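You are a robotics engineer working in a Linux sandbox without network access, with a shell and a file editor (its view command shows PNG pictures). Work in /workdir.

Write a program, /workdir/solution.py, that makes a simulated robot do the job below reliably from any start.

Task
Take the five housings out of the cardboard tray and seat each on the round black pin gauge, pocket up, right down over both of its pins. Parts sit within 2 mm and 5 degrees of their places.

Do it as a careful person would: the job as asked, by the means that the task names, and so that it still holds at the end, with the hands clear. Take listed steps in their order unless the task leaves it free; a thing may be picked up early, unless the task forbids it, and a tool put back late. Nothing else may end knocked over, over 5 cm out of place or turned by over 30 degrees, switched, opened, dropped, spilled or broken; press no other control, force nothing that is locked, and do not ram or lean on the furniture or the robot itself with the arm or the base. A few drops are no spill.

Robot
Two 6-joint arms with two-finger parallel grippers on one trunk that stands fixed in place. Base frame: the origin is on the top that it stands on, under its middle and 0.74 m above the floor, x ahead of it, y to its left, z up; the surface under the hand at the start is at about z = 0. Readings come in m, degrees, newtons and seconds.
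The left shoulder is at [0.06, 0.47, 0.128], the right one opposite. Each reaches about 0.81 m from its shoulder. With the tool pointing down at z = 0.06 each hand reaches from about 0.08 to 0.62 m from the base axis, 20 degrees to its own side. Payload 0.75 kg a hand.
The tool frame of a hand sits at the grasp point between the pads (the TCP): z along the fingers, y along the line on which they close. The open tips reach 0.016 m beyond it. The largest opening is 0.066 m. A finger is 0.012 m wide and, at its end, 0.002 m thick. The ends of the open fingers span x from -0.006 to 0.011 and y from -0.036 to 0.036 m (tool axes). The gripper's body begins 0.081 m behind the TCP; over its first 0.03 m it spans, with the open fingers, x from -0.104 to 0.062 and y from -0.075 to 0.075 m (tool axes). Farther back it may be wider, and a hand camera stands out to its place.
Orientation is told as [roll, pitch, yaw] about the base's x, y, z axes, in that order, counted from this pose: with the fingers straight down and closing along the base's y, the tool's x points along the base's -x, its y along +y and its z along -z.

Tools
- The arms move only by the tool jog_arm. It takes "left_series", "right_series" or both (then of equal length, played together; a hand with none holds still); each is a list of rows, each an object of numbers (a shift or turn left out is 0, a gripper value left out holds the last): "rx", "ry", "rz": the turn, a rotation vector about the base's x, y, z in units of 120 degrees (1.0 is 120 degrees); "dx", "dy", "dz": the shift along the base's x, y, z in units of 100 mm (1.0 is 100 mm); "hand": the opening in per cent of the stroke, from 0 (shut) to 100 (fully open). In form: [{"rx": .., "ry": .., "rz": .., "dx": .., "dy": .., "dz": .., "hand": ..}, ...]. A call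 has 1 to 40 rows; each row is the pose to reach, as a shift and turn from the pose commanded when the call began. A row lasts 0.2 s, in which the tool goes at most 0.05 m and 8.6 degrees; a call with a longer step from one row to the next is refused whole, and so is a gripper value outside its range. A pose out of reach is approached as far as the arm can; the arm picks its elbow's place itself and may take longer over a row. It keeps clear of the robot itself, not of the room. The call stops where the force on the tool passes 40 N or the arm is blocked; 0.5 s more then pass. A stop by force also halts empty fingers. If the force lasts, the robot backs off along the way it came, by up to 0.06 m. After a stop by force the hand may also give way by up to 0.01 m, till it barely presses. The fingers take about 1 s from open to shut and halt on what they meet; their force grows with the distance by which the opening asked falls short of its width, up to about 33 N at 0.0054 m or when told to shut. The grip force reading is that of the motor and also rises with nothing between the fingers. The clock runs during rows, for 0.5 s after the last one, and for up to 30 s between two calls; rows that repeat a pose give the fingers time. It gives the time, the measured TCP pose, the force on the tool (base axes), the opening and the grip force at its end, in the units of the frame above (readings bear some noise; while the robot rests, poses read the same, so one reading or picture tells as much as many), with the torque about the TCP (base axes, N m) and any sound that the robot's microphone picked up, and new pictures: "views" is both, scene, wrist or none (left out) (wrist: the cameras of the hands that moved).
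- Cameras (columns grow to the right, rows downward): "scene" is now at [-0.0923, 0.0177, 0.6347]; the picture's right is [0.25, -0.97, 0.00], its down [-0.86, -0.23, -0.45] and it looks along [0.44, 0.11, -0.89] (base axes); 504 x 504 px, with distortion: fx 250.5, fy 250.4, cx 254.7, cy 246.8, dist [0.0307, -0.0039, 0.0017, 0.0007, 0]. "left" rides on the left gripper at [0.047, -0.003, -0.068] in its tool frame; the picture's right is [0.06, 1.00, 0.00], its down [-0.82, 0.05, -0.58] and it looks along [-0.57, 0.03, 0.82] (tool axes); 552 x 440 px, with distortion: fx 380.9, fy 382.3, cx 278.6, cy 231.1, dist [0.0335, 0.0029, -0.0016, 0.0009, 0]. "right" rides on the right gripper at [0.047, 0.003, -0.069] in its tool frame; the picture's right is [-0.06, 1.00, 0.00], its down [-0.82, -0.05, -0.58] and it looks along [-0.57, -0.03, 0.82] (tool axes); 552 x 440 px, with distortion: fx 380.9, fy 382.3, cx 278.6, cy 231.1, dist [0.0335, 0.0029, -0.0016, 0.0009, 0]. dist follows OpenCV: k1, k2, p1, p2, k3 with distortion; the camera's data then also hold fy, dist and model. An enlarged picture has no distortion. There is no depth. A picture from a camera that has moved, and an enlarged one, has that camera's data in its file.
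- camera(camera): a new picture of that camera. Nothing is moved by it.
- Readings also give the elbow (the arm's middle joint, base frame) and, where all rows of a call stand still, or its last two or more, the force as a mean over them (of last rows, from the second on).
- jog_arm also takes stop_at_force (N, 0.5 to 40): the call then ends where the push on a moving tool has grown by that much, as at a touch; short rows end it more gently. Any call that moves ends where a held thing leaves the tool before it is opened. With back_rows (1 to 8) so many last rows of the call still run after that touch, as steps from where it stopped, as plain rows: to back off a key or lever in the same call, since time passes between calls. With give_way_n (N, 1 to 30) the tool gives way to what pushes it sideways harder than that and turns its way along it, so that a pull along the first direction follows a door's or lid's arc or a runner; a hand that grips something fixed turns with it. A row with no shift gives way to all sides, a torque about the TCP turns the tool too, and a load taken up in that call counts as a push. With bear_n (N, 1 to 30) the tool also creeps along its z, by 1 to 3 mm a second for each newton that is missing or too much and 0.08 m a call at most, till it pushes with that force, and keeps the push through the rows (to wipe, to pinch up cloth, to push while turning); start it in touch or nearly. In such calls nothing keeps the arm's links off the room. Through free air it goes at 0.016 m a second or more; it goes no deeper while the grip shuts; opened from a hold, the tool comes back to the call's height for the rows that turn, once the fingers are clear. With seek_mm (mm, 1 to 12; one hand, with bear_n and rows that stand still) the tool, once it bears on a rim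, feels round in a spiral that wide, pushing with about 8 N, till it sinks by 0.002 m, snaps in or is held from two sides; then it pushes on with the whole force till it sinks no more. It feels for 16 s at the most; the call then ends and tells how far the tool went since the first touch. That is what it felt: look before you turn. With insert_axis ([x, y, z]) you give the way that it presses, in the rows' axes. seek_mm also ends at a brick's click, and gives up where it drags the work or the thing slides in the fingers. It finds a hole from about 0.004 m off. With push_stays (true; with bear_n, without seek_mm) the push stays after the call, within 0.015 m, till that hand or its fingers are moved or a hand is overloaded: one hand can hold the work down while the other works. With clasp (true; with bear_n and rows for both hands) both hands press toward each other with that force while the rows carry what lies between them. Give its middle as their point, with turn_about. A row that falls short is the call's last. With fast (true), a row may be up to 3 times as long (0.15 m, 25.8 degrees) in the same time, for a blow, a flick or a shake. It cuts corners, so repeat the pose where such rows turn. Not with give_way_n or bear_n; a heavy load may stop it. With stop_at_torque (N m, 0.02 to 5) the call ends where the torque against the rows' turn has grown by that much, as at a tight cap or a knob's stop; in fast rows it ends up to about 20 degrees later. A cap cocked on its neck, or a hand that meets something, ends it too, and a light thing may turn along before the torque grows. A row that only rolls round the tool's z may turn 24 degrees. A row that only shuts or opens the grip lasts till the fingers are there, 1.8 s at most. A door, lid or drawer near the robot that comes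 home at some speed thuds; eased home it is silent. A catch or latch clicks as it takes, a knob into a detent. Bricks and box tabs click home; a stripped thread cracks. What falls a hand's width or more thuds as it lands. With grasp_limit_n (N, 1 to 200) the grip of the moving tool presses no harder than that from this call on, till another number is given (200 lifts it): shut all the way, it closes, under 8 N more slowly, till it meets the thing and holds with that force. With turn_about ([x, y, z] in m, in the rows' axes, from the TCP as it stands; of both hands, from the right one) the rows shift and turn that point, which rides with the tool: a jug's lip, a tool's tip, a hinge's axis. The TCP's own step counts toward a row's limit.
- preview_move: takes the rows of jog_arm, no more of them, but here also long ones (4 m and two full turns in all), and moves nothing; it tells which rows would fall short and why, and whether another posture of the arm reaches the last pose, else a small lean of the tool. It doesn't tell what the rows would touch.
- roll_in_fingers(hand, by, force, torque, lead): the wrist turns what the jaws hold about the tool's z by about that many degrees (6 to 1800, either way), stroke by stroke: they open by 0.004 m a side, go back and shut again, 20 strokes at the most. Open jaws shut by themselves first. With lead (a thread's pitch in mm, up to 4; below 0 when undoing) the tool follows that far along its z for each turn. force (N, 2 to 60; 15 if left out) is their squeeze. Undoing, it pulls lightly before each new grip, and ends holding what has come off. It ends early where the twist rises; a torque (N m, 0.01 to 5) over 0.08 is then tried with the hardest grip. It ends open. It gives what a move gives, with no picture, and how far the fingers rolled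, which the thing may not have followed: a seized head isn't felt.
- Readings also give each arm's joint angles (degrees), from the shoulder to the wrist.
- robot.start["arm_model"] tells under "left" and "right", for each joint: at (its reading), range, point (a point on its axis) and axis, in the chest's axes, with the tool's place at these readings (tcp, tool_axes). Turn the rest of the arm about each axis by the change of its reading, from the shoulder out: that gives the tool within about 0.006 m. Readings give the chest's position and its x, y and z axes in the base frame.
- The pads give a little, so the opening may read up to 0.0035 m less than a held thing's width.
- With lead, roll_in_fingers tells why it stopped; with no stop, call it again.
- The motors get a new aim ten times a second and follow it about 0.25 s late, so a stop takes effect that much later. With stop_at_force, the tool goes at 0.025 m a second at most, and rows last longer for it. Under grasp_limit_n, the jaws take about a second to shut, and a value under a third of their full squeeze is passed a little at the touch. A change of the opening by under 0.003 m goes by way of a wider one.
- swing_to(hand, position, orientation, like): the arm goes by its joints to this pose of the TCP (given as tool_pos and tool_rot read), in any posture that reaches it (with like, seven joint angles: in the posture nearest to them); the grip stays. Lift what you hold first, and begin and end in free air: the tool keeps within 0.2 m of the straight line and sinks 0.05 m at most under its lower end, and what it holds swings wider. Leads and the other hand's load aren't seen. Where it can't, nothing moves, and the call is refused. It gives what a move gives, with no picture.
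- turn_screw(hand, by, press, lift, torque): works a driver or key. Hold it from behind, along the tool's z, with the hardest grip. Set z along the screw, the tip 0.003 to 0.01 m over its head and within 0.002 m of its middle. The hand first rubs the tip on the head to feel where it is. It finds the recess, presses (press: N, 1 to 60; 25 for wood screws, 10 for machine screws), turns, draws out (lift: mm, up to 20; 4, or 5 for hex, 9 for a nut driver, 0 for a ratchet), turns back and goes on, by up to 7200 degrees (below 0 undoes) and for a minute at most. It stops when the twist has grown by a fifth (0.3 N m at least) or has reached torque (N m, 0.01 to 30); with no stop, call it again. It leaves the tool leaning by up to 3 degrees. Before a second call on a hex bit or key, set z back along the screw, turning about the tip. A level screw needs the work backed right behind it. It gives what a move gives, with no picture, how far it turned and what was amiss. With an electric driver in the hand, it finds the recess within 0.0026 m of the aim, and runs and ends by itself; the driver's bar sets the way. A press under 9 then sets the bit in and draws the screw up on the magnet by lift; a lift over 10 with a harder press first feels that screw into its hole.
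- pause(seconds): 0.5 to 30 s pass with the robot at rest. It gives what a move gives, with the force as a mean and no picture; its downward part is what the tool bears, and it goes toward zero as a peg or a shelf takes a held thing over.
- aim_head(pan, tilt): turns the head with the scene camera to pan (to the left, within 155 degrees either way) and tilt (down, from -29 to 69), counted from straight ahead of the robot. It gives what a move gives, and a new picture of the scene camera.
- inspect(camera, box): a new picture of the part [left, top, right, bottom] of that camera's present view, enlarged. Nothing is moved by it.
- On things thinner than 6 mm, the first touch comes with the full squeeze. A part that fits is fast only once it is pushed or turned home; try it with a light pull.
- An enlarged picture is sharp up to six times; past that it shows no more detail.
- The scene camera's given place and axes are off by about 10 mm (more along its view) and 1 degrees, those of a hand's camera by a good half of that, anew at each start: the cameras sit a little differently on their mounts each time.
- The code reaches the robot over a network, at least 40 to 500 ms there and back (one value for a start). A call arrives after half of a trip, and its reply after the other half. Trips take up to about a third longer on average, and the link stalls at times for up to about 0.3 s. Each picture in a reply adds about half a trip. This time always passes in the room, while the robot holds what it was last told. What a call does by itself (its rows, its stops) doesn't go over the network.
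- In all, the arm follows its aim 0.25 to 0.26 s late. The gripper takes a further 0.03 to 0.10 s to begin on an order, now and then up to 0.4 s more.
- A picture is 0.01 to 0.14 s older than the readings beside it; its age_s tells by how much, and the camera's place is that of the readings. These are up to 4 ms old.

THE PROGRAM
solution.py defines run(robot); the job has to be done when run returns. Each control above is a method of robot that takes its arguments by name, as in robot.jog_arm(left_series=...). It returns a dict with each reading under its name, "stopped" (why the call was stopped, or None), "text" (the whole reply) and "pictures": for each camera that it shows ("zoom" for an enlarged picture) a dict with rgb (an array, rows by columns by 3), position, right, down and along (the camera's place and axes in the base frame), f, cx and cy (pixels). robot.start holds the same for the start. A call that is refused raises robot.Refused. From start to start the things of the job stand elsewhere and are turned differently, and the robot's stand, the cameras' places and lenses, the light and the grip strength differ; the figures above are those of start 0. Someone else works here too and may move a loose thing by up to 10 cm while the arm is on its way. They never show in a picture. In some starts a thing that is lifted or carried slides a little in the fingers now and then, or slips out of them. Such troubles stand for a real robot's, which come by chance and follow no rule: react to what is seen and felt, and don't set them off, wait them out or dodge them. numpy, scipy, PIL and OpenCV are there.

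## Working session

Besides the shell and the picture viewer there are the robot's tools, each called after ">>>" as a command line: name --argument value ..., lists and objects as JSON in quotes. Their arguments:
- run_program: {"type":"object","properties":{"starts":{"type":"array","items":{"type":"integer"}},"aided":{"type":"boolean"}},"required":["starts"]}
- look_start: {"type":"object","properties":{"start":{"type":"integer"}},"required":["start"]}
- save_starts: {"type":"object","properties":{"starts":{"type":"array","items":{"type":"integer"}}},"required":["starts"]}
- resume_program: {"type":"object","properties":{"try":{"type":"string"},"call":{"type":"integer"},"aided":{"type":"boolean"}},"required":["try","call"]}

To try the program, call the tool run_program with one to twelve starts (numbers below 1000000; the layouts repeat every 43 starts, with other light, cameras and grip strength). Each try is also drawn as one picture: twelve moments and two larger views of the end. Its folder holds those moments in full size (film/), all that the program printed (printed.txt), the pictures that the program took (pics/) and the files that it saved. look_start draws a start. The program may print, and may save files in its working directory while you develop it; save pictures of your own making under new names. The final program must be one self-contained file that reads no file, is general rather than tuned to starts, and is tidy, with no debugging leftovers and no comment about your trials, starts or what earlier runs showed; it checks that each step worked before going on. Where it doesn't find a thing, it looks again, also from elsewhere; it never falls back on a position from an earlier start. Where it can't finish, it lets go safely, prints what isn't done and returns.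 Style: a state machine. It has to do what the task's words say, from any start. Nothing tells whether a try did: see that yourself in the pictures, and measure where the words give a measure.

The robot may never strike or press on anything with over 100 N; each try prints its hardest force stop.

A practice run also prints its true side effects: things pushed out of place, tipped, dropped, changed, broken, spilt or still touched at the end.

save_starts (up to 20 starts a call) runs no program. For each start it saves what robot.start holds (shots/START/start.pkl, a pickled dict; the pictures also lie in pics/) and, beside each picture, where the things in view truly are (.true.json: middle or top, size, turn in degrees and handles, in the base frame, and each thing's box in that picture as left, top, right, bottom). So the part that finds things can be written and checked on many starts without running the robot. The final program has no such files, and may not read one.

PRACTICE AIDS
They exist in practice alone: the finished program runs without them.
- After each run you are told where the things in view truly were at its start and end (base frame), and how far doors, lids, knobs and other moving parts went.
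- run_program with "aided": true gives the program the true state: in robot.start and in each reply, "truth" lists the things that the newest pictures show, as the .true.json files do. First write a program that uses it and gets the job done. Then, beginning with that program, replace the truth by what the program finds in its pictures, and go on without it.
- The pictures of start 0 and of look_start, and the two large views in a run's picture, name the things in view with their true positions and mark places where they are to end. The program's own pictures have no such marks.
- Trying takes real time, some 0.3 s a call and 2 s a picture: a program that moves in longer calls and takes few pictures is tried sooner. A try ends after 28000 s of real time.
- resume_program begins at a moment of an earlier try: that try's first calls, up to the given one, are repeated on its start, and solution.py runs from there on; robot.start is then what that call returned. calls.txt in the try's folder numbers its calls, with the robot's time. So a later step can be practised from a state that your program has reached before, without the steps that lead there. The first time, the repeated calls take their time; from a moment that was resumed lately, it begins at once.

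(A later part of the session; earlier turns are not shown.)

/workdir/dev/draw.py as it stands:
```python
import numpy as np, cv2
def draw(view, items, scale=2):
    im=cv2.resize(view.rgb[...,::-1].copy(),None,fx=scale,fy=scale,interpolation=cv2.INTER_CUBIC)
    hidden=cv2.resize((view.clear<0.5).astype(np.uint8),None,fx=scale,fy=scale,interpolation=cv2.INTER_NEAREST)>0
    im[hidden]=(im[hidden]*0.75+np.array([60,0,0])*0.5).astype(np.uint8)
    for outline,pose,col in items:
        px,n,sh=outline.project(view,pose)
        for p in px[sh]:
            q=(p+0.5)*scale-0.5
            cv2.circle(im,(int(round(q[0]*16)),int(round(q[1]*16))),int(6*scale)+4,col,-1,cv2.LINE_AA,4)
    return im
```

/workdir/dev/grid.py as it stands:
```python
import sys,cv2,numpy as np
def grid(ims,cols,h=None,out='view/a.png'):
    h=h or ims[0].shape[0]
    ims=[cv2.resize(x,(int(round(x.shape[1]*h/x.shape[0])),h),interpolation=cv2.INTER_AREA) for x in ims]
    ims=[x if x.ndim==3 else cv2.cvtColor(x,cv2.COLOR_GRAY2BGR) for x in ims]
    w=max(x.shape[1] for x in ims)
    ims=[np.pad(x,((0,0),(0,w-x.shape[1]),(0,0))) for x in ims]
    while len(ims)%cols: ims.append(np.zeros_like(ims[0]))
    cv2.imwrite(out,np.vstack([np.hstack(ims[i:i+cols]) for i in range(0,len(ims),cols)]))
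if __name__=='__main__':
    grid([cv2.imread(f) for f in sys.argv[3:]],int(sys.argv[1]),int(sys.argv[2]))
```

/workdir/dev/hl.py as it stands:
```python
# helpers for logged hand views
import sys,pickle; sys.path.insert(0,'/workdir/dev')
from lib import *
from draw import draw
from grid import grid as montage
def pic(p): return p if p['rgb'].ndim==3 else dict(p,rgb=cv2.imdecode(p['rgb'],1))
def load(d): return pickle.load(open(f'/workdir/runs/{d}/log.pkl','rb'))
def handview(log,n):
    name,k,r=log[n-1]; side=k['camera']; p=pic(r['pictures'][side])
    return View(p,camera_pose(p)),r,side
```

>>> run_program --starts '[0,1,6,9,12,14,17,28,31,34,40,41]' --aided true

```text
start 0: the program ran to its end; ended at 1184 s after 552 calls; force stops 0; side effects: none; picture: runs/015_start0/film.png
truly, at the start (base frame, m): deburred housing middle [0.327, 0.46, 0.012], turned -140.0 degrees; deburred housing middle [0.373, 0.341, 0.012], turned -130.0 degrees; deburred housing middle [0.295, 0.308, 0.012], turned 55.0 degrees; deburred housing middle [0.342, 0.166, 0.012], turned -20.0 degrees; deburred housing middle [0.217, 0.128, 0.012], turned -60.0 degrees; tagged cardboard tray middle [0.325, 0.284, 0.026], turned -15.0 degrees
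truly, at the end (base frame, m): deburred housing middle [0.349, -0.078, 0.027], turned -108.0 degrees; deburred housing middle [0.39, -0.135, 0.027], turned 180.0 degrees; deburred housing middle [0.281, -0.1, 0.027], turned -36.0 degrees; deburred housing middle [0.349, -0.192, 0.027], turned 108.0 degrees; deburred housing middle [0.282, -0.17, 0.027], turned 36.0 degrees; tagged cardboard tray middle [0.325, 0.284, 0.026], turned -15.0 degrees
carry: the left arm stopped: stopped in row 15 (left hand): the held thing left the tool; the commanded pose is now the measured one
take: the housing is no longer where it was
carry: the right arm stopped: stopped in row 12 (right hand): the held thing left the tool; the commanded pose is now the measured one
carry: the left arm stopped: stopped in row 10 (left hand): the held thing left the tool; the commanded pose is now the measured one
carry: the left arm stopped: stopped in row 15 (left hand): the held thing left the tool; the commanded pose is now the measured one
All housings are seated.

start 1: the program ran to its end; ended at 980 s after 484 calls; force stops 0; side effects: none; picture: runs/015_start1/film.png
truly, at the start (base frame, m): deburred housing middle [0.316, -0.333, 0.012], turned -135.0 degrees; deburred housing middle [0.229, -0.251, 0.012], turned 76.0 degrees; deburred housing middle [0.284, -0.186, 0.012], turned -99.0 degrees; deburred housing middle [0.205, -0.108, 0.012], turned -39.0 degrees; deburred housing middle [0.206, 0.002, 0.012], turned -103.0 degrees; tagged cardboard tray middle [0.246, -0.178, 0.026], turned -169.0 degrees
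truly, at the end (base frame, m): deburred housing middle [0.219, 0.2, 0.027], turned 145.0 degrees; deburred housing middle [0.152, 0.178, 0.027], turned 72.0 degrees; deburred housing middle [0.219, 0.27, 0.027], turned -144.0 degrees; deburred housing middle [0.11, 0.235, 0.027], turned 0.0 degrees; deburred housing middle [0.151, 0.292, 0.027], turned -72.0 degrees; tagged cardboard tray middle [0.247, -0.177, 0.026], turned -169.0 degrees
carry: the right arm stopped: stopped in row 11 (right hand): the held thing left the tool; the commanded pose is now the measured one
carry: the hand camera does not show the gauge
All housings are seated.

start 6: the program ran to its end; ended at 1132 s after 658 calls; force stops 0; side effects: none; picture: runs/015_start6/film.png
truly, at the start (base frame, m): deburred housing middle [0.366, 0.373, 0.012], turned 163.0 degrees; deburred housing middle [0.388, 0.235, 0.012], turned -22.0 degrees; deburred housing middle [0.159, 0.128, 0.009], turned -78.0 degrees; deburred housing middle [0.411, 0.135, 0.012], turned -28.0 degrees; deburred housing middle [0.338, 0.005, 0.012], turned 162.0 degrees; tagged cardboard tray middle [0.356, 0.192, 0.026], turned -2.0 degrees; gauging leaflet middle [0.62, -0.154, 0.133], turned -102.0 degrees
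truly, at the end (base frame, m): deburred housing middle [0.349, -0.178, 0.027], turned -108.0 degrees; deburred housing middle [0.39, -0.235, 0.027], turned 180.0 degrees; deburred housing middle [0.282, -0.2, 0.027], turned -36.0 degrees; deburred housing middle [0.349, -0.292, 0.027], turned 108.0 degrees; deburred housing middle [0.282, -0.271, 0.027], turned 36.0 degrees; tagged cardboard tray middle [0.356, 0.192, 0.026], turned -2.0 degrees; gauging leaflet middle [0.62, -0.154, 0.133], turned -102.0 degrees
blocked; the commanded pose is now the measured one
approach: the left arm stopped: stopped in row 10 (left hand): the arm was blocked (upper arm on something outside); the commanded pose is now the measured one
approach: the left arm stopped: stopped in row 11 (left hand): the arm was blocked; the commanded pose is now the measured one
approach: the left arm stopped: stopped in row 10 (left hand): the arm was blocked (upper arm on something outside); the commanded pose is now the measured one
approach: the left arm stopped: stopped in row 11 (left hand): the arm was blocked; the commanded pose is now the measured one
approach: the left arm stopped: stopped in row 10 (left hand): the arm was blocked (upper arm on something outside); the commanded pose is now the measured one
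approach: the left arm stopped: stopped in row 10 (left hand): the arm was blocked; the commanded pose is now the measured one
approach: the left arm stopped: stopped in row 10 (left hand): the arm was blocked; the commanded pose is now the measured one
approach: the left arm stopped: stopped in row 10 (left hand): the arm was blocked (upper arm on something outside); the commanded pose is now the measured one
approach: the left arm stopped: stopped in row 10 (left hand): the arm was blocked (upper arm on something outside); the commanded pose is now the measured one
approach: the left arm stopped: stopped in row 10 (left hand): the arm was blocked; the commanded pose is now the measured one
approach: the left arm stopped: stopped in row 10 (left hand): the arm was blocked (upper arm on something outside); the commanded pose is now the measured one
approach: the left arm stopped: stopped in row 10 (left hand): the arm was blocked; the commanded pose is now the measured one
approach: the left arm stopped: stopped in row 10 (left hand): the arm was blocked (upper arm on something outside); the commanded pose is now the measured one
approach: the left arm stopped: stopped in row 10 (left hand): the arm was blocked; the commanded pose is now the measured one
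approach: the left arm stopped: stopped in row 10 (left hand): the arm was blocked; the commanded pose is now the measured one
approach: the left arm stopped: stopped in row 10 (left hand): the arm was blocked (upper arm on something outside); the commanded pose is now the measured one
approach: the left arm stopped: stopped in row 10 (left hand): the arm was blocked; the commanded pose is now the measured one
All housings are seated.

start 9: the program ran to its end; ended at 157 s after 133 calls; force stops 0; side effects: none; picture: runs/015_start9/film.png
truly, at the start (base frame, m): deburred housing middle [0.164, 0.301, 0.012], turned -164.0 degrees; deburred housing middle [0.259, 0.28, 0.012], turned -114.0 degrees; deburred housing middle [0.189, 0.135, 0.012], turned 69.0 degrees; deburred housing middle [0.275, 0.055, 0.012], turned -98.0 degrees; deburred housing middle [0.167, -0.022, 0.012], turned 21.0 degrees; tagged cardboard tray middle [0.224, 0.12, 0.026], turned -1.0 degrees; gauging leaflet middle [0.465, -0.121, 0.133], turned -90.0 degrees
truly, at the end (base frame, m): deburred housing middle [0.164, 0.301, 0.012], turned -164.0 degrees; deburred housing middle [0.259, 0.28, 0.012], turned -114.0 degrees; deburred housing middle [0.189, 0.135, 0.012], turned 69.0 degrees; deburred housing middle [0.275, 0.055, 0.012], turned -98.0 degrees; deburred housing middle [0.149, -0.292, 0.027], turned 108.0 degrees; gauging leaflet middle [0.465, -0.121, 0.133], turned -90.0 degrees; tagged cardboard tray middle [0.224, 0.12, 0.026], turned -1.0 degrees
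ow can; nothing moved
survey: row 2 steps farther than a row can; nothing moved
survey: row 2 steps farther than a row can; nothing moved
survey: row 2 steps farther than a row can; nothing moved
survey: row 2 steps farther than a row can; nothing moved
survey: row 2 steps farther than a row can; nothing moved
survey: row 2 steps farther than a row can; nothing moved
survey: row 2 steps farther than a row can; nothing moved
survey: row 2 steps farther than a row can; nothing moved
survey: row 2 steps farther than a row can; nothing moved
survey: row 2 steps farther than a row can; nothing moved
survey: row 2 steps farther than a row can; nothing moved
survey: row 2 steps farther than a row can; nothing moved
survey: row 2 steps farther than a row can; nothing moved
survey: row 2 steps farther than a row can; nothing moved
survey: row 2 steps farther than a row can; nothing moved
survey: row 2 steps farther than a row can; nothing moved
survey: row 2 steps farther than a row can; nothing moved
survey: row 2 steps farther than a row can; nothing moved
survey: row 2 steps farther than a row can; nothing moved
survey: row 2 steps farther than a row can; nothing moved
survey: row 2 steps farther than a row can; nothing moved
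survey: row 2 steps farther than a row can; nothing moved
survey: row 2 steps farther than a row can; nothing moved
survey: row 2 steps farther than a row can; nothing moved
survey: row 2 steps farther than a row can; nothing moved
survey: row 2 steps farther than a row can; nothing moved
survey: row 2 steps farther than a row can; nothing moved
survey: row 2 steps farther than a row can; nothing moved
survey: row 2 steps farther than a row can; nothing moved
survey: row 2 steps farther than a row can; nothing moved
survey: row 2 steps farther than a row can; nothing moved
survey: row 2 steps farther than a row can; nothing moved
survey: row 2 steps farther than a row can; nothing moved
survey: row 2 steps farther than a row can; nothing moved
survey: row 2 steps farther than a row can; nothing moved
survey: row 2 steps farther than a row can; nothing moved
finish: row 2 steps farther than a row can; nothing moved
finish: row 2 steps farther than a row can; nothing moved
finish: row 2 steps farther than a row can; nothing moved
finish: row 2 steps farther than a row can; nothing moved
finish: row 2 steps farther than a row can; nothing moved
finish: row 2 steps farther than a row can; nothing moved
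Not done: 4 of the 5 housings not seated.

start 12: the program ran to its end; ended at 839 s after 461 calls; force stops 0; side effects: none; picture: runs/015_start12/film.png
truly, at the start (base frame, m): deburred housing middle [0.291, 0.319, 0.012], turned -70.0 degrees; deburred housing middle [0.392, 0.242, 0.012], turned -49.0 degrees; deburred housing middle [0.144, 0.163, 0.009], turned 33.0 degrees; deburred housing middle [0.374, 0.1, 0.012], turned 10.0 degrees; deburred housing middle [0.314, -0.004, 0.012], turned 10.0 degrees; tagged cardboard tray middle [0.34, 0.145, 0.026], turned 0.0 degrees; gauging leaflet middle [0.586, -0.209, 0.133], turned -94.0 degrees
truly, at the end (base frame, m): deburred housing middle [0.349, -0.178, 0.027], turned -108.0 degrees; deburred housing middle [0.39, -0.235, 0.027], turned 180.0 degrees; deburred housing middle [0.282, -0.2, 0.027], turned -36.0 degrees; deburred housing middle [0.348, -0.292, 0.027], turned 108.0 degrees; deburred housing middle [0.282, -0.27, 0.027], turned 36.0 degrees; tagged cardboard tray middle [0.34, 0.145, 0.026], turned 0.0 degrees; gauging leaflet middle [0.586, -0.209, 0.133], turned -94.0 degrees
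approach: the left arm stopped: stopped in row 11 (left hand): the arm was blocked; the commanded pose is now the measured one
carry: the left arm stopped: stopped in row 12 (left hand): the held thing left the tool; the commanded pose is now the measured one
approach: the left arm stopped: stopped in row 10 (left hand): the arm was blocked; the commanded pose is now the measured one
All housings are seated.

start 14: the program ran to its end; ended at 931 s after 458 calls; force stops 0; side effects: none; picture: runs/015_start14/film.png
truly, at the start (base frame, m): deburred housing middle [0.324, 0.371, 0.012], turned -102.0 degrees; deburred housing middle [0.411, 0.286, 0.012], turned -114.0 degrees; deburred housing middle [0.316, 0.206, 0.012], turned 1.0 degrees; deburred housing middle [0.408, 0.141, 0.012], turned 131.0 degrees; deburred housing middle [0.389, 0.038, 0.012], turned 127.0 degrees; tagged cardboard tray middle [0.381, 0.218, 0.026], turned 1.0 degrees; gauging leaflet middle [0.604, -0.027, 0.133], turned -91.0 degrees
truly, at the end (base frame, m): deburred housing middle [0.298, -0.128, 0.027], turned -107.0 degrees; deburred housing middle [0.34, -0.185, 0.027], turned 180.0 degrees; deburred housing middle [0.232, -0.15, 0.027], turned -36.0 degrees; deburred housing middle [0.299, -0.242, 0.027], turned 108.0 degrees; deburred housing middle [0.232, -0.221, 0.027], turned 36.0 degrees; tagged cardboard tray middle [0.381, 0.218, 0.026], turned 1.0 degrees; sensor board middle [0.228, -0.828, 0.006], turned 50.0 degrees
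take: the housing is no longer where it was
All housings are seated.

start 17: the program ran to its end; ended at 875 s after 415 calls; force stops 0; side effects: none; picture: runs/015_start17/film.png
truly, at the start (base frame, m): deburred housing middle [0.291, 0.307, 0.012], turned 82.0 degrees; deburred housing middle [0.38, 0.249, 0.012], turned -112.0 degrees; deburred housing middle [0.316, 0.193, 0.012], turned 73.0 degrees; deburred housing middle [0.385, 0.087, 0.012], turned 112.0 degrees; deburred housing middle [0.179, -0.045, 0.009], turned -33.0 degrees; tagged cardboard tray middle [0.352, 0.18, 0.026], turned 3.0 degrees; gauging leaflet middle [0.616, -0.146, 0.133], turned -92.0 degrees
truly, at the end (base frame, m): deburred housing middle [0.349, -0.178, 0.027], turned -108.0 degrees; deburred housing middle [0.39, -0.235, 0.027], turned -180.0 degrees; deburred housing middle [0.282, -0.2, 0.027], turned -36.0 degrees; deburred housing middle [0.348, -0.292, 0.027], turned 108.0 degrees; deburred housing middle [0.282, -0.27, 0.027], turned 36.0 degrees; tagged cardboard tray middle [0.352, 0.18, 0.026], turned 3.0 degrees
All housings are seated.

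start 28: the program ran to its end; ended at 1073 s after 526 calls; force stops 0; side effects: none; picture: runs/015_start28/film.png
truly, at the start (base frame, m): deburred housing middle [0.325, 0.396, 0.012], turned 73.0 degrees; deburred housing middle [0.356, 0.276, 0.012], turned -115.0 degrees; deburred housing middle [0.266, 0.265, 0.012], turned 56.0 degrees; deburred housing middle [0.39, 0.172, 0.012], turned 23.0 degrees; deburred housing middle [0.073, 0.071, 0.009], turned -87.0 degrees; gauging leaflet middle [0.587, -0.187, 0.133], turned -83.0 degrees; tagged cardboard tray middle [0.324, 0.209, 0.026], turned 0.0 degrees
truly, at the end (base frame, m): deburred housing middle [0.299, -0.128, 0.027], turned -108.0 degrees; deburred housing middle [0.34, -0.185, 0.027], turned 180.0 degrees; deburred housing middle [0.231, -0.15, 0.027], turned -35.0 degrees; deburred housing middle [0.232, -0.22, 0.027], turned 36.0 degrees; deburred housing middle [0.299, -0.242, 0.027], turned 108.0 degrees; tagged cardboard tray middle [0.324, 0.208, 0.026], turned 0.0 degrees; gauging leaflet middle [0.587, -0.187, 0.133], turned -83.0 degrees
take: the housing is no longer where it was
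carry: the right arm stopped: stopped in row 13 (right hand): the held thing left the tool; the commanded pose is now the measured one
All housings are seated.

start 31: the program ran to its end; ended at 1246 s after 647 calls; force stops 0; side effects: none; picture: runs/015_start31/film.png
truly, at the start (base frame, m): deburred housing middle [0.334, 0.321, 0.012], turned -34.0 degrees; deburred housing middle [0.384, 0.211, 0.012], turned -113.0 degrees; deburred housing middle [0.327, 0.094, 0.012], turned 72.0 degrees; deburred housing middle [0.426, 0.075, 0.012], turned -23.0 degrees; deburred housing middle [0.092, 0.0, 0.009], turned -101.0 degrees; tagged cardboard tray middle [0.355, 0.143, 0.026], turned 2.0 degrees; gauging leaflet middle [0.614, -0.143, 0.133], turned -89.0 degrees
truly, at the end (base frame, m): deburred housing middle [0.349, -0.178, 0.027], turned -108.0 degrees; deburred housing middle [0.39, -0.235, 0.027], turned -180.0 degrees; deburred housing middle [0.282, -0.27, 0.027], turned 36.0 degrees; deburred housing middle [0.348, -0.292, 0.027], turned 108.0 degrees; deburred housing middle [0.282, -0.2, 0.027], turned -36.0 degrees; tagged cardboard tray middle [0.355, 0.143, 0.026], turned 2.0 degrees
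take: the housing is no longer where it was
carry: the right arm stopped: stopped in row 14 (right hand): the held thing left the tool; the commanded pose is now the measured one
lower: the housing does not go down over the pins
All housings are seated.

start 34: the program ran to its end; ended at 789 s after 447 calls; force stops 0; side effects: none; picture: runs/015_start34/film.png
truly, at the start (base frame, m): deburred housing middle [0.253, 0.335, 0.012], turned 84.0 degrees; deburred housing middle [0.406, 0.203, 0.009], turned 115.0 degrees; deburred housing middle [0.24, 0.227, 0.012], turned 94.0 degrees; deburred housing middle [0.274, 0.092, 0.012], turned 116.0 degrees; deburred housing middle [0.206, 0.034, 0.012], turned -4.0 degrees; tagged cardboard tray middle [0.266, 0.172, 0.026], turned -14.0 degrees; gauging leaflet middle [0.623, -0.124, 0.133], turned -88.0 degrees
truly, at the end (base frame, m): deburred housing middle [0.349, -0.178, 0.027], turned -108.0 degrees; deburred housing middle [0.282, -0.2, 0.027], turned -36.0 degrees; deburred housing middle [0.39, -0.235, 0.027], turned -180.0 degrees; deburred housing middle [0.349, -0.292, 0.027], turned 108.0 degrees; deburred housing middle [0.282, -0.27, 0.027], turned 36.0 degrees; tagged cardboard tray middle [0.267, 0.172, 0.026], turned -14.0 degrees
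take: the housing is no longer where it was
All housings are seated.

start 40: the program ran to its end; ended at 844 s after 422 calls; force stops 0; side effects: none; picture: runs/015_start40/film.png
truly, at the start (base frame, m): deburred housing middle [0.331, 0.413, 0.012], turned 14.0 degrees; deburred housing middle [0.428, 0.313, 0.012], turned 10.0 degrees; deburred housing middle [0.307, 0.303, 0.012], turned 169.0 degrees; deburred housing middle [0.425, 0.191, 0.012], turned -92.0 degrees; deburred housing middle [0.35, 0.065, 0.012], turned 91.0 degrees; tagged cardboard tray middle [0.362, 0.221, 0.026], turned -8.0 degrees
truly, at the end (base frame, m): deburred housing middle [0.299, -0.128, 0.027], turned -108.0 degrees; deburred housing middle [0.34, -0.185, 0.027], turned -180.0 degrees; deburred housing middle [0.232, -0.15, 0.027], turned -36.0 degrees; deburred housing middle [0.299, -0.242, 0.027], turned 108.0 degrees; deburred housing middle [0.232, -0.22, 0.027], turned 36.0 degrees; tagged cardboard tray middle [0.362, 0.221, 0.026], turned -8.0 degrees
All housings are seated.

start 41: the program ran to its end; ended at 1229 s after 662 calls; force stops 0; side effects: none; picture: runs/015_start41/film.png
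truly, at the start (base frame, m): deburred housing middle [0.24, 0.274, 0.012], turned -25.0 degrees; deburred housing middle [0.304, 0.17, 0.012], turned -19.0 degrees; deburred housing middle [0.195, 0.105, 0.012], turned -163.0 degrees; deburred housing middle [0.382, 0.054, 0.009], turned 44.0 degrees; deburred housing middle [0.206, -0.046, 0.012], turned -131.0 degrees; tagged cardboard tray middle [0.25, 0.125, 0.026], turned -5.0 degrees; gauging leaflet middle [0.549, -0.106, 0.133], turned -90.0 degrees
truly, at the end (base frame, m): deburred housing middle [0.333, -0.36, 0.009], turned 17.0 degrees; deburred housing middle [0.29, -0.235, 0.027], turned 180.0 degrees; deburred housing middle [0.181, -0.199, 0.027], turned -36.0 degrees; deburred housing middle [0.249, -0.292, 0.027], turned 108.0 degrees; deburred housing middle [0.182, -0.27, 0.027], turned 36.0 degrees; tagged cardboard tray middle [0.25, 0.124, 0.026], turned -5.0 degrees; gauging leaflet middle [0.549, -0.106, 0.133], turned -90.0 degrees
take: the housing is no longer where it was
carry: the left arm stopped: stopped in row 11 (left hand): the held thing left the tool; the commanded pose is now the measured one
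line_up: the hand camera does not show the gauge
approach: the housing is not where it was
approach: the housing is not where it was
approach: the housing is not where it was
approach: the housing is not where it was
approach: the housing is not where it was
approach: the housing is not where it was
approach: the housing is not where it was
approach: the housing is not where it was
approach: the housing is not where it was
approach: the housing is not where it was
approach: the housing is not where it was
approach: the housing is not where it was
approach: the housing is not where it was
approach: the housing is not where it was
approach: the housing is not where it was
approach: the housing is not where it was
approach: the housing is not where it was
approach: the housing is not where it was
approach: the housing is not where it was
approach: the housing is not where it was
approach: the housing is not where it was
approach: the housing is not where it was
Not done: 1 of the 5 housings not seated.
```

```bash
cd /workdir
grep -v "held q\|gauge q\|housing q" runs/015_start6/diag.txt | cut -c1-210 | sed -n 1,75p
```

```text
[0] prepare 
[6] locate_gauge t=8
[8]    truth hous(366,373,12 y163.0 t0) hous(388,235,12 y-22.0 t0) hous(159,128,9 y-78.0 t0) hous(411,135,12 y-28.0 t0) hous(338,5,12 y162.0 t0) tray(356,192,26 y-2.0 t0)
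[9] meet_gauge t=11
[12] survey t=17
[14]    truth hous(366,373,12 y163.0 t0) hous(388,235,12 y-22.0 t0) hous(159,128,9 y-78.0 t0) hous(411,135,12 y-28.0 t0) hous(338,5,12 y162.0 t0) tray(356,192,26 y-2.0 t0)
[20]    loose (351.7,-1.8,3.0 y161.8 t0.0) (386.8,230.9,3.0 y-22.3 t0.0) (410.2,132.6,3.0 y-28.8 t0.0) (380.9,362.4,3.0 y162.1 t0.0) (165.0,131.4,0.0 y-78.8 t0.0) placed []
[20] choose t=21
[20]    move right (351.7,-1.8,3.0 y161.8 t0.0) pinch 298 -15 merit 4.2 -> (150.0,-190.0,0.0 y-150.0 t0.0) None
[20] approach t=21
[22]     found ['(351.7,-1.3,1.3 y161.8 t0.7) q0.89']
[22] take t=34
[39] carry t=62
[43] set_down t=71
[48] survey t=81
[51]    truth hous(366,373,12 y163.0 t0) hous(388,235,12 y-22.0 t0) hous(159,128,9 y-78.0 t0) hous(411,135,12 y-28.0 t0) hous(140,-187,9 y-149.0 t0) tray(356,192,26 y-2.0 t0)
[55]    loose (386.8,230.9,3.0 y-22.4 t0.0) (410.2,132.6,3.0 y-28.7 t0.0) (165.0,131.4,0.0 y-78.7 t0.0) (380.9,362.4,3.0 y162.1 t0.0) (153.5,-184.9,0.0 y-149.9 t0.0) placed []
[55] choose t=90
[55]    move right (153.5,-184.9,0.0 y-149.9 t0.0) diam 0 0 merit 10.6 -> (280.2,-277.7,17.5 y35.7 t0.0) 3
[55] approach t=90
[58]     found ['(152.2,-184.2,0.1 y-149.4 t1.8) q0.87']
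[58] take t=103
[74] carry t=128
[78] line_up t=141
[88] lower t=158
[94] release t=166
[97] check t=173
[98]     enter (280.3,-277.9,17.3 y35.8 t0.1) [0.1,-0.2,-0.2,-0.1,0.1,0.1]
[98] survey t=173
[101]    truth hous(366,373,12 y163.0 t0) hous(388,235,12 y-22.0 t0) hous(159,128,9 y-78.0 t0) hous(411,135,12 y-28.0 t0) hous(282,-271,27 y36.0 t0) tray(356,192,26 y-2.0 t0)
[102]     station q0.87 [0.3,-0.4,-0.5,0.1,-0.0,0.2]
[105]    loose (386.8,230.9,3.0 y-22.3 t0.0) (410.2,132.6,3.0 y-28.8 t0.0) (165.0,131.4,0.0 y-78.7 t0.0) (380.9,362.4,3.0 y162.0 t0.0) placed [3]
[105] choose t=180
[105]    move left (410.2,132.6,3.0 y-28.8 t0.0) diam 15 0 merit 11.7 -> (160.0,-20.0,0.0 y60.0 t0.0) None
[105] approach t=180
[108]     found ['(408.1,133.7,1.4 y-30.4 t3.7) q0.85']
[108] take t=190
[125] carry t=218
[129] set_down t=229
[134] survey t=239
[137]    truth hous(366,373,12 y163.0 t0) hous(388,235,12 y-22.0 t0) hous(159,128,9 y-78.0 t0) hous(159,-10,9 y60.0 t0) hous(282,-271,27 y36.0 t0) tray(356,192,26 y-2.0 t0)
[138]     station q0.87 [0.3,-0.4,-0.5,0.1,-0.1,0.2]
[142]    loose (386.8,230.9,3.0 y-22.3 t0.0) (165.0,131.4,0.0 y-78.8 t0.0) (380.9,362.4,3.0 y162.1 t0.0) (162.2,-21.1,-0.0 y59.9 t0.0) placed [3]
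[142] choose t=250
[142]    move right (162.2,-21.1,-0.0 y59.9 t0.0) diam 0 0 merit 11.8 -> (355.7,-302.6,17.5 y107.7 t0.0) 4
[142] approach t=250
[145]     found ['(160.9,-20.4,-1.0 y60.0 t0.6) q0.90']
[145] take t=263
[162] carry t=290
[166] line_up t=300
[175] lower t=316
[181] release t=325
[184] check t=331
[185]     enter (355.8,-303.0,17.3 y107.4 t0.4) [0.1,-0.3,-0.2,-0.4,0.2,-0.3]
[185] survey t=331
[188]    truth hous(366,373,12 y163.0 t0) hous(388,235,12 y-22.0 t0) hous(159,128,9 y-78.0 t0) hous(349,-292,27 y108.0 t0) hous(282,-271,27 y36.0 t0) tray(356,192,26 y-2.0 t0)
[189]     station q0.87 [0.3,-0.4,-0.5,0.1,-0.1,0.2]
[189]     station q0.86 [0.5,-0.4,-0.4,0.1,-0.4,-0.4]
[192]    loose (386.8,230.9,3.0 y-22.4 t0.0) (165.0,131.4,0.0 y-78.8 t0.0) (380.9,362.4,3.0 y162.1 t0.0) placed [3, 4]
[192] choose t=340
[192]    move left (165.0,131.4,0.0 y-78.8 t0.0) diam 0 0 merit 11.9 -> (160.0,-20.0,0.0 y75.0 t0.0) None
[192] approach t=340
[195]     found ['(160.1,130.5,0.1 y-78.7 t1.0) q0.89']
[195] take t=351
[204]     weak/wide q-0.28 [4.4,2.0,0.0,0.0,0.0,-0.0]
[204] TROUBLE take Trouble('the housing is no longer where it was') | truth hous(366,373,12 y163.0 t0) hous(388,235,12 y-22.0 t0) hous(187,206,9 y-81.0 t0) hous(349,-292,27 y108.0 t0) hous(282,-271,27 y36.0 t0)
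[204] recover t=367
[204] survey t=367
[207]    truth hous(366,373,12 y163.0 t0) hous(388,235,12 y-22.0 t0) hous(187,206,9 y-81.0 t0) hous(349,-292,27 y108.0 t0) hous(282,-271,27 y36.0 t0) tray(356,192,26 y-2.0 t0)
[208]     station q0.87 [0.4,-0.5,-0.5,0.1,-0.1,0.2]
[208]     station q0.86 [0.4,-0.4,-0.3,0.1,-0.4,-0.4]
[211]    loose (386.8,230.9,3.0 y-22.4 t0.0) (193.7,208.5,0.0 y-81.5 t0.0) (380.9,362.4,3.0 y162.1 t0.0) placed [3, 4]
[211] choose t=375
[211]    move left (193.7,208.5,0.0 y-81.5 t0.0) diam 45 0 merit 11.7 -> (160.0,-20.0,0.0 y90.0 t0.0) None
[211] approach t=375
```

View /workdir/runs/015_start6/film.png

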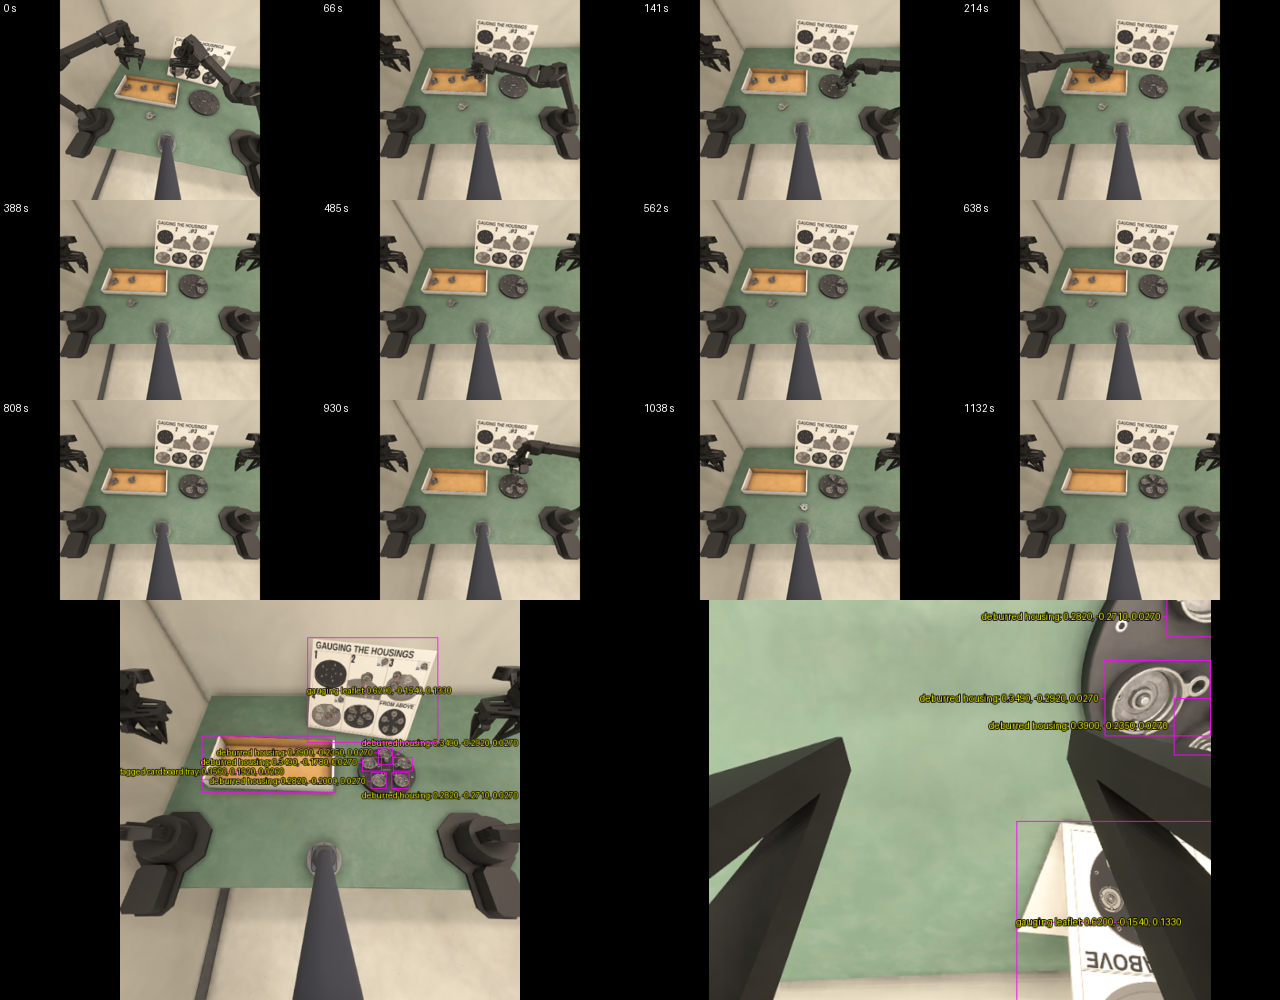

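```bash
cd /workdir && cat > dev/b1.py <<'EOF'
from hl import *
import glob,os
for d in sorted(glob.glob('runs/015_*')):
    start,log=load(os.path.basename(d)); seen=set()
    ey=[(r['left_elbow'][1],r['right_elbow'][1]) for n,k,r in log if 'left_elbow' in r]
    print(d,'elbow y max',np.max(ey,0)[0],np.min(ey,0)[1])
    for i,(n,k,r) in enumerate(log):
        if r.get('stopped') and 'blocked' in r['stopped']:
            key=tuple(np.round(r['left_elbow'],2))
            if key in seen: continue
            seen.add(key)
            print('   ',i+1,r['stopped'][:80],r['left_elbow'],r['left_joint angles'],r['left_tool_pos'],r['left_contact_force'])
print(start['arm_model']['left'])
EOF
python3 dev/b1.py; grep -v "held q\|gauge q\|housing q\|truth\|station q" runs/015_start6/diag.txt | cut -c1-160 | sed -n '/^\[211\]/,$p' | grep -n "move\|found" | head -24 | tail -8;  grep -B3 -A3 STOPPED runs/015_start12/diag.txt | cut -c1-200
```

```text
runs/015_start0 elbow y max 0.4781 -0.4806
runs/015_start1 elbow y max 0.5577 -0.4851
runs/015_start12 elbow y max 0.5185 -0.4818
    172 stopped in row 11 (left hand): the arm was blocked; the commanded pose is now th [0.0044, 0.518, 0.4267] [40.6, -25.1, 0.0, 124.5, -1.4, 79.7, -2.2] [0.2346, 0.3268, 0.1763] [-2.2, 0.4, -3.7]
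runs/015_start14 elbow y max 0.4836 -0.4771
runs/015_start17 elbow y max 0.4792 -0.4778
runs/015_start28 elbow y max 0.4786 -0.479
runs/015_start31 elbow y max 0.4776 -0.4823
runs/015_start34 elbow y max 0.4785 -0.4778
runs/015_start40 elbow y max 0.4799 -0.4753
runs/015_start41 elbow y max 0.4888 -0.5161
runs/015_start6 elbow y max 0.5243 -0.4943
    213 stopped in row 9 (left hand): the arm was blocked (upper arm on something outsid [-0.0111, 0.5222, 0.4194] [35.7, -28.3, 0.0, 127.5, -3.4, 78.6, 20.4] [0.2407, 0.3548, 0.173] [0.0, -3.1, -1.5]
    231 stopped in row 10 (left hand): the arm was blocked (upper arm on something outsi [-0.0032, 0.5205, 0.4221] [39.1, -26.7, 0.0, 128.0, -3.5, 76.7, 14.6] [0.2377, 0.3407, 0.1643] [0.5, -3.1, -1.5]
    249 stopped in row 10 (left hand): the arm was blocked; the commanded pose is now th [-0.0037, 0.5208, 0.4253] [39.1, -26.6, 0.0, 127.1, -3.5, 77.7, 14.6] [0.2386, 0.3403, 0.1687] [0.0, -0.5, -2.7]
    267 stopped in row 11 (left hand): the arm was blocked; the commanded pose is now th [0.0056, 0.5214, 0.4238] [42.5, -25.5, 0.0, 128.0, -3.4, 75.8, 24.1] [0.2326, 0.3274, 0.1601] [0.4, -2.4, -4.0]
runs/015_start9 elbow y max 0.4757 -0.5693
{'at': [27.45, -12.19, 0.0, 100.14, -0.02, 92.64, 27.39], 'range': [[-175.0, 175.0], [-104.0, 70.0], [0.0, 0.0], [2.0, 178.0], [-175.0, 175.0], [-105.0, 126.0], [-175.0, 175.0]], 'point': [[0.06, 0.47, -0.048], [0.06, 0.47, 0.0], [0.06, 0.47, 0.0], [0.0555, 0.4724, 0.3058], [0.2328, 0.3802, 0.313], [0.3215, 0.3342, 0.3166], [0.3206, 0.3347, 0.2118]], 'axis': [[0.0, 0.0, -1.0], [0.461, 0.8874, 0.0], [0.0, 0.0, 0.0], [0.461, 0.8874, 0.0], [-0.8869, 0.4607, -0.0358], [0.461, 0.8874, 0.0004], [0.0089, -0.005, 0.9999]], 'slides': [False, False, False, False, False, False, False], 'tcp': [0.3198, 0.3352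, 0.1168], 'tool_axes': [[-1.0, 0.0002, 0.0081], [0.0002, 1.0, 0.005], [-0.0081, 0.005, -1.0]]}
115:[356]    move left (193.6,208.5,0.0 y-81.4 t0.0) diam 30 0 merit 11.7 -> (160.0,-20.0,0.0 y105.0 t0.0) None
122:[365]    move left (193.6,208.5,0.0 y-81.4 t0.0) diam 30 0 merit 11.7 -> (160.0,-20.0,0.0 y105.0 t0.0) None
129:[374]    move left (193.6,208.4,0.0 y-81.5 t0.0) diam 45 0 merit 11.7 -> (160.0,-20.0,0.0 y90.0 t0.0) None
136:[383]    move left (193.6,208.4,0.0 y-81.4 t0.0) diam 45 0 merit 11.7 -> (160.0,-20.0,0.0 y90.0 t0.0) None
143:[392]    move left (193.6,208.5,0.0 y-81.4 t0.0) diam 30 0 merit 11.7 -> (160.0,-20.0,0.0 y105.0 t0.0) None
150:[401]    move left (193.6,208.5,0.0 y-81.4 t0.0) diam 30 0 merit 11.7 -> (160.0,-20.0,0.0 y105.0 t0.0) None
157:[410]    move left (193.6,208.4,0.0 y-81.4 t0.0) diam 30 0 merit 11.7 -> (160.0,-20.0,0.0 y105.0 t0.0) None
159:[412]     found ['(190.3,207.1,0.4 y-82.5 t3.8) q0.88']
[170] choose t=304
[170]    move left (136.3,147.0,0.0 y33.6 t0.0) diam 225 0 merit 11.7 -> (150.0,-20.0,0.0 y75.0 t0.0) None
[170] approach t=304
[172] STOPPED stopped in row 11 (left hand): the arm was blocked; the commanded pose is now the measured one
[172] TROUBLE approach Trouble('the left arm stopped: stopped in row 11 (left hand): the arm was blocked; the commanded pose is now the measured one') | truth hous(291,319,12 y-70.0 t0) hous(392,242,1
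[172] recover t=313
[174] survey t=315
--
[194]     housing q0.84 off [0.9,-0.1,-0.1,-1.0,1.0,-0.2] grip-goal [-1.0,0.3,0.4,1.1,-1.0,0.1] F [2.2,-0.5,-2.4]
[198]     held q0.81  vs plan [-0.3,0.3,0.5,-1.1,-1.3,-0.4] w 0.0503 z 0.1
[198] carry t=353
[199] STOPPED stopped in row 12 (left hand): the held thing left the tool; the commanded pose is now the measured one
[199] TROUBLE carry Trouble('the left arm stopped: stopped in row 12 (left hand): the held thing left the tool; the commanded pose is now the measured one') | truth hous(291,319,12 y-70.0 t0) hous(392
[199] recover t=356
[202] survey t=361
--
[207] choose t=366
[207]    move left (131.5,132.8,0.0 y33.2 t0.0) diam 225 0 merit 11.8 -> (150.0,-20.0,0.0 y75.0 t0.0) None
[207] approach t=366
[209] STOPPED stopped in row 10 (left hand): the arm was blocked; the commanded pose is now the measured one
[209] TROUBLE approach Trouble('the left arm stopped: stopped in row 10 (left hand): the arm was blocked; the commanded pose is now the measured one') | truth hous(291,319,12 y-70.0 t0) hous(392,242,1
[209] recover t=373
[211] survey t=376
```

```bash
cd /workdir && grep -v "held q\|gauge q\|housing q\|station q" runs/015_start9/diag.txt | cut -c1-200 | sed -n 1,32p; tail -3 runs/015_start9/calls.txt | cut -c1-600
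```

```text
[0] prepare 
[6] locate_gauge t=8
[8]    truth hous(164,301,12 y-164.0 t0) hous(259,280,12 y-114.0 t0) hous(189,135,12 y69.0 t0) hous(275,55,12 y-98.0 t0) hous(167,-22,12 y21.0 t0) tray(224,120,26 y-1.0 t0)
[9] meet_gauge t=11
[12] survey t=18
[14]    truth hous(164,301,12 y-164.0 t0) hous(259,280,12 y-114.0 t0) hous(189,135,12 y69.0 t0) hous(275,55,12 y-98.0 t0) hous(167,-22,12 y21.0 t0) tray(224,120,26 y-1.0 t0)
[16]    loose (184.9,125.2,3.0 y68.8 t0.0) (272.9,60.5,3.0 y-98.6 t0.0) (261.7,283.3,3.0 y-114.6 t0.0) (171.7,300.3,3.0 y-164.2 t0.0) (156.9,-26.4,3.0 y20.7 t0.0) placed []
[16] choose t=24
[16]    move right (156.9,-26.4,3.0 y20.7 t0.0) diam -20 0 merit 11.2 -> (146.8,-299.4,17.5 y107.6 t0.0) 4
[16] approach t=24
[18]     found ['(155.5,-23.3,1.9 y20.7 t0.8) q0.84']
[18] take t=34
[23]     weak/wide q-0.21 [5.4,-2.4,-0.0,-0.0,0.0,0.0]
[23] TROUBLE take Trouble('the housing is no longer where it was') | truth hous(164,301,12 y-164.0 t0) hous(259,280,12 y-114.0 t0) hous(189,135,12 y69.0 t0) hous(275,55,12 y-98.0 t0) hous(249,-16,12 y
[23] recover t=44
[23] survey t=44
[26]    truth hous(164,301,12 y-164.0 t0) hous(259,280,12 y-114.0 t0) hous(189,135,12 y69.0 t0) hous(275,55,12 y-98.0 t0) hous(249,-16,12 y18.0 t0) tray(224,120,26 y-1.0 t0)
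[28]    loose (184.9,125.2,3.0 y68.8 t0.0) (237.9,-20.7,3.0 y18.0 t0.0) (272.9,60.5,3.0 y-98.6 t0.0) (261.8,283.3,3.0 y-114.7 t0.0) (171.7,300.3,3.0 y-164.3 t0.0) placed []
[28] choose t=54
[28]    move right (237.9,-20.7,3.0 y18.0 t0.0) diam 0 0 merit 11.5 -> (146.8,-299.4,17.5 y107.6 t0.0) 4
[28] approach t=54
[31]     found ['(237.9,-21.3,2.0 y18.4 t1.1) q0.87']
[31] take t=65
[47] carry t=92
[51] line_up t=103
[59] lower t=118
[65] release t=127
[68] check t=134
[69]     enter (146.5,-299.0,17.7 y107.2 t1.1) [-0.3,0.4,0.2,-0.7,0.9,-0.4]
[69] survey t=134
[71] TROUBLE survey Refused('row 2 steps farther than a row can; nothing moved') | truth hous(164,301,12 y-164.0 t0) hous(259,280,12 y-114.0 t0) hous(189,135,12 y69.0 t0) hous(275,55,12 y-98.0 t0) hou
Traceback (most recent call last):
68 133.5 s jog_arm
69 133.8 s camera
70 137.2 s jog_arm
```

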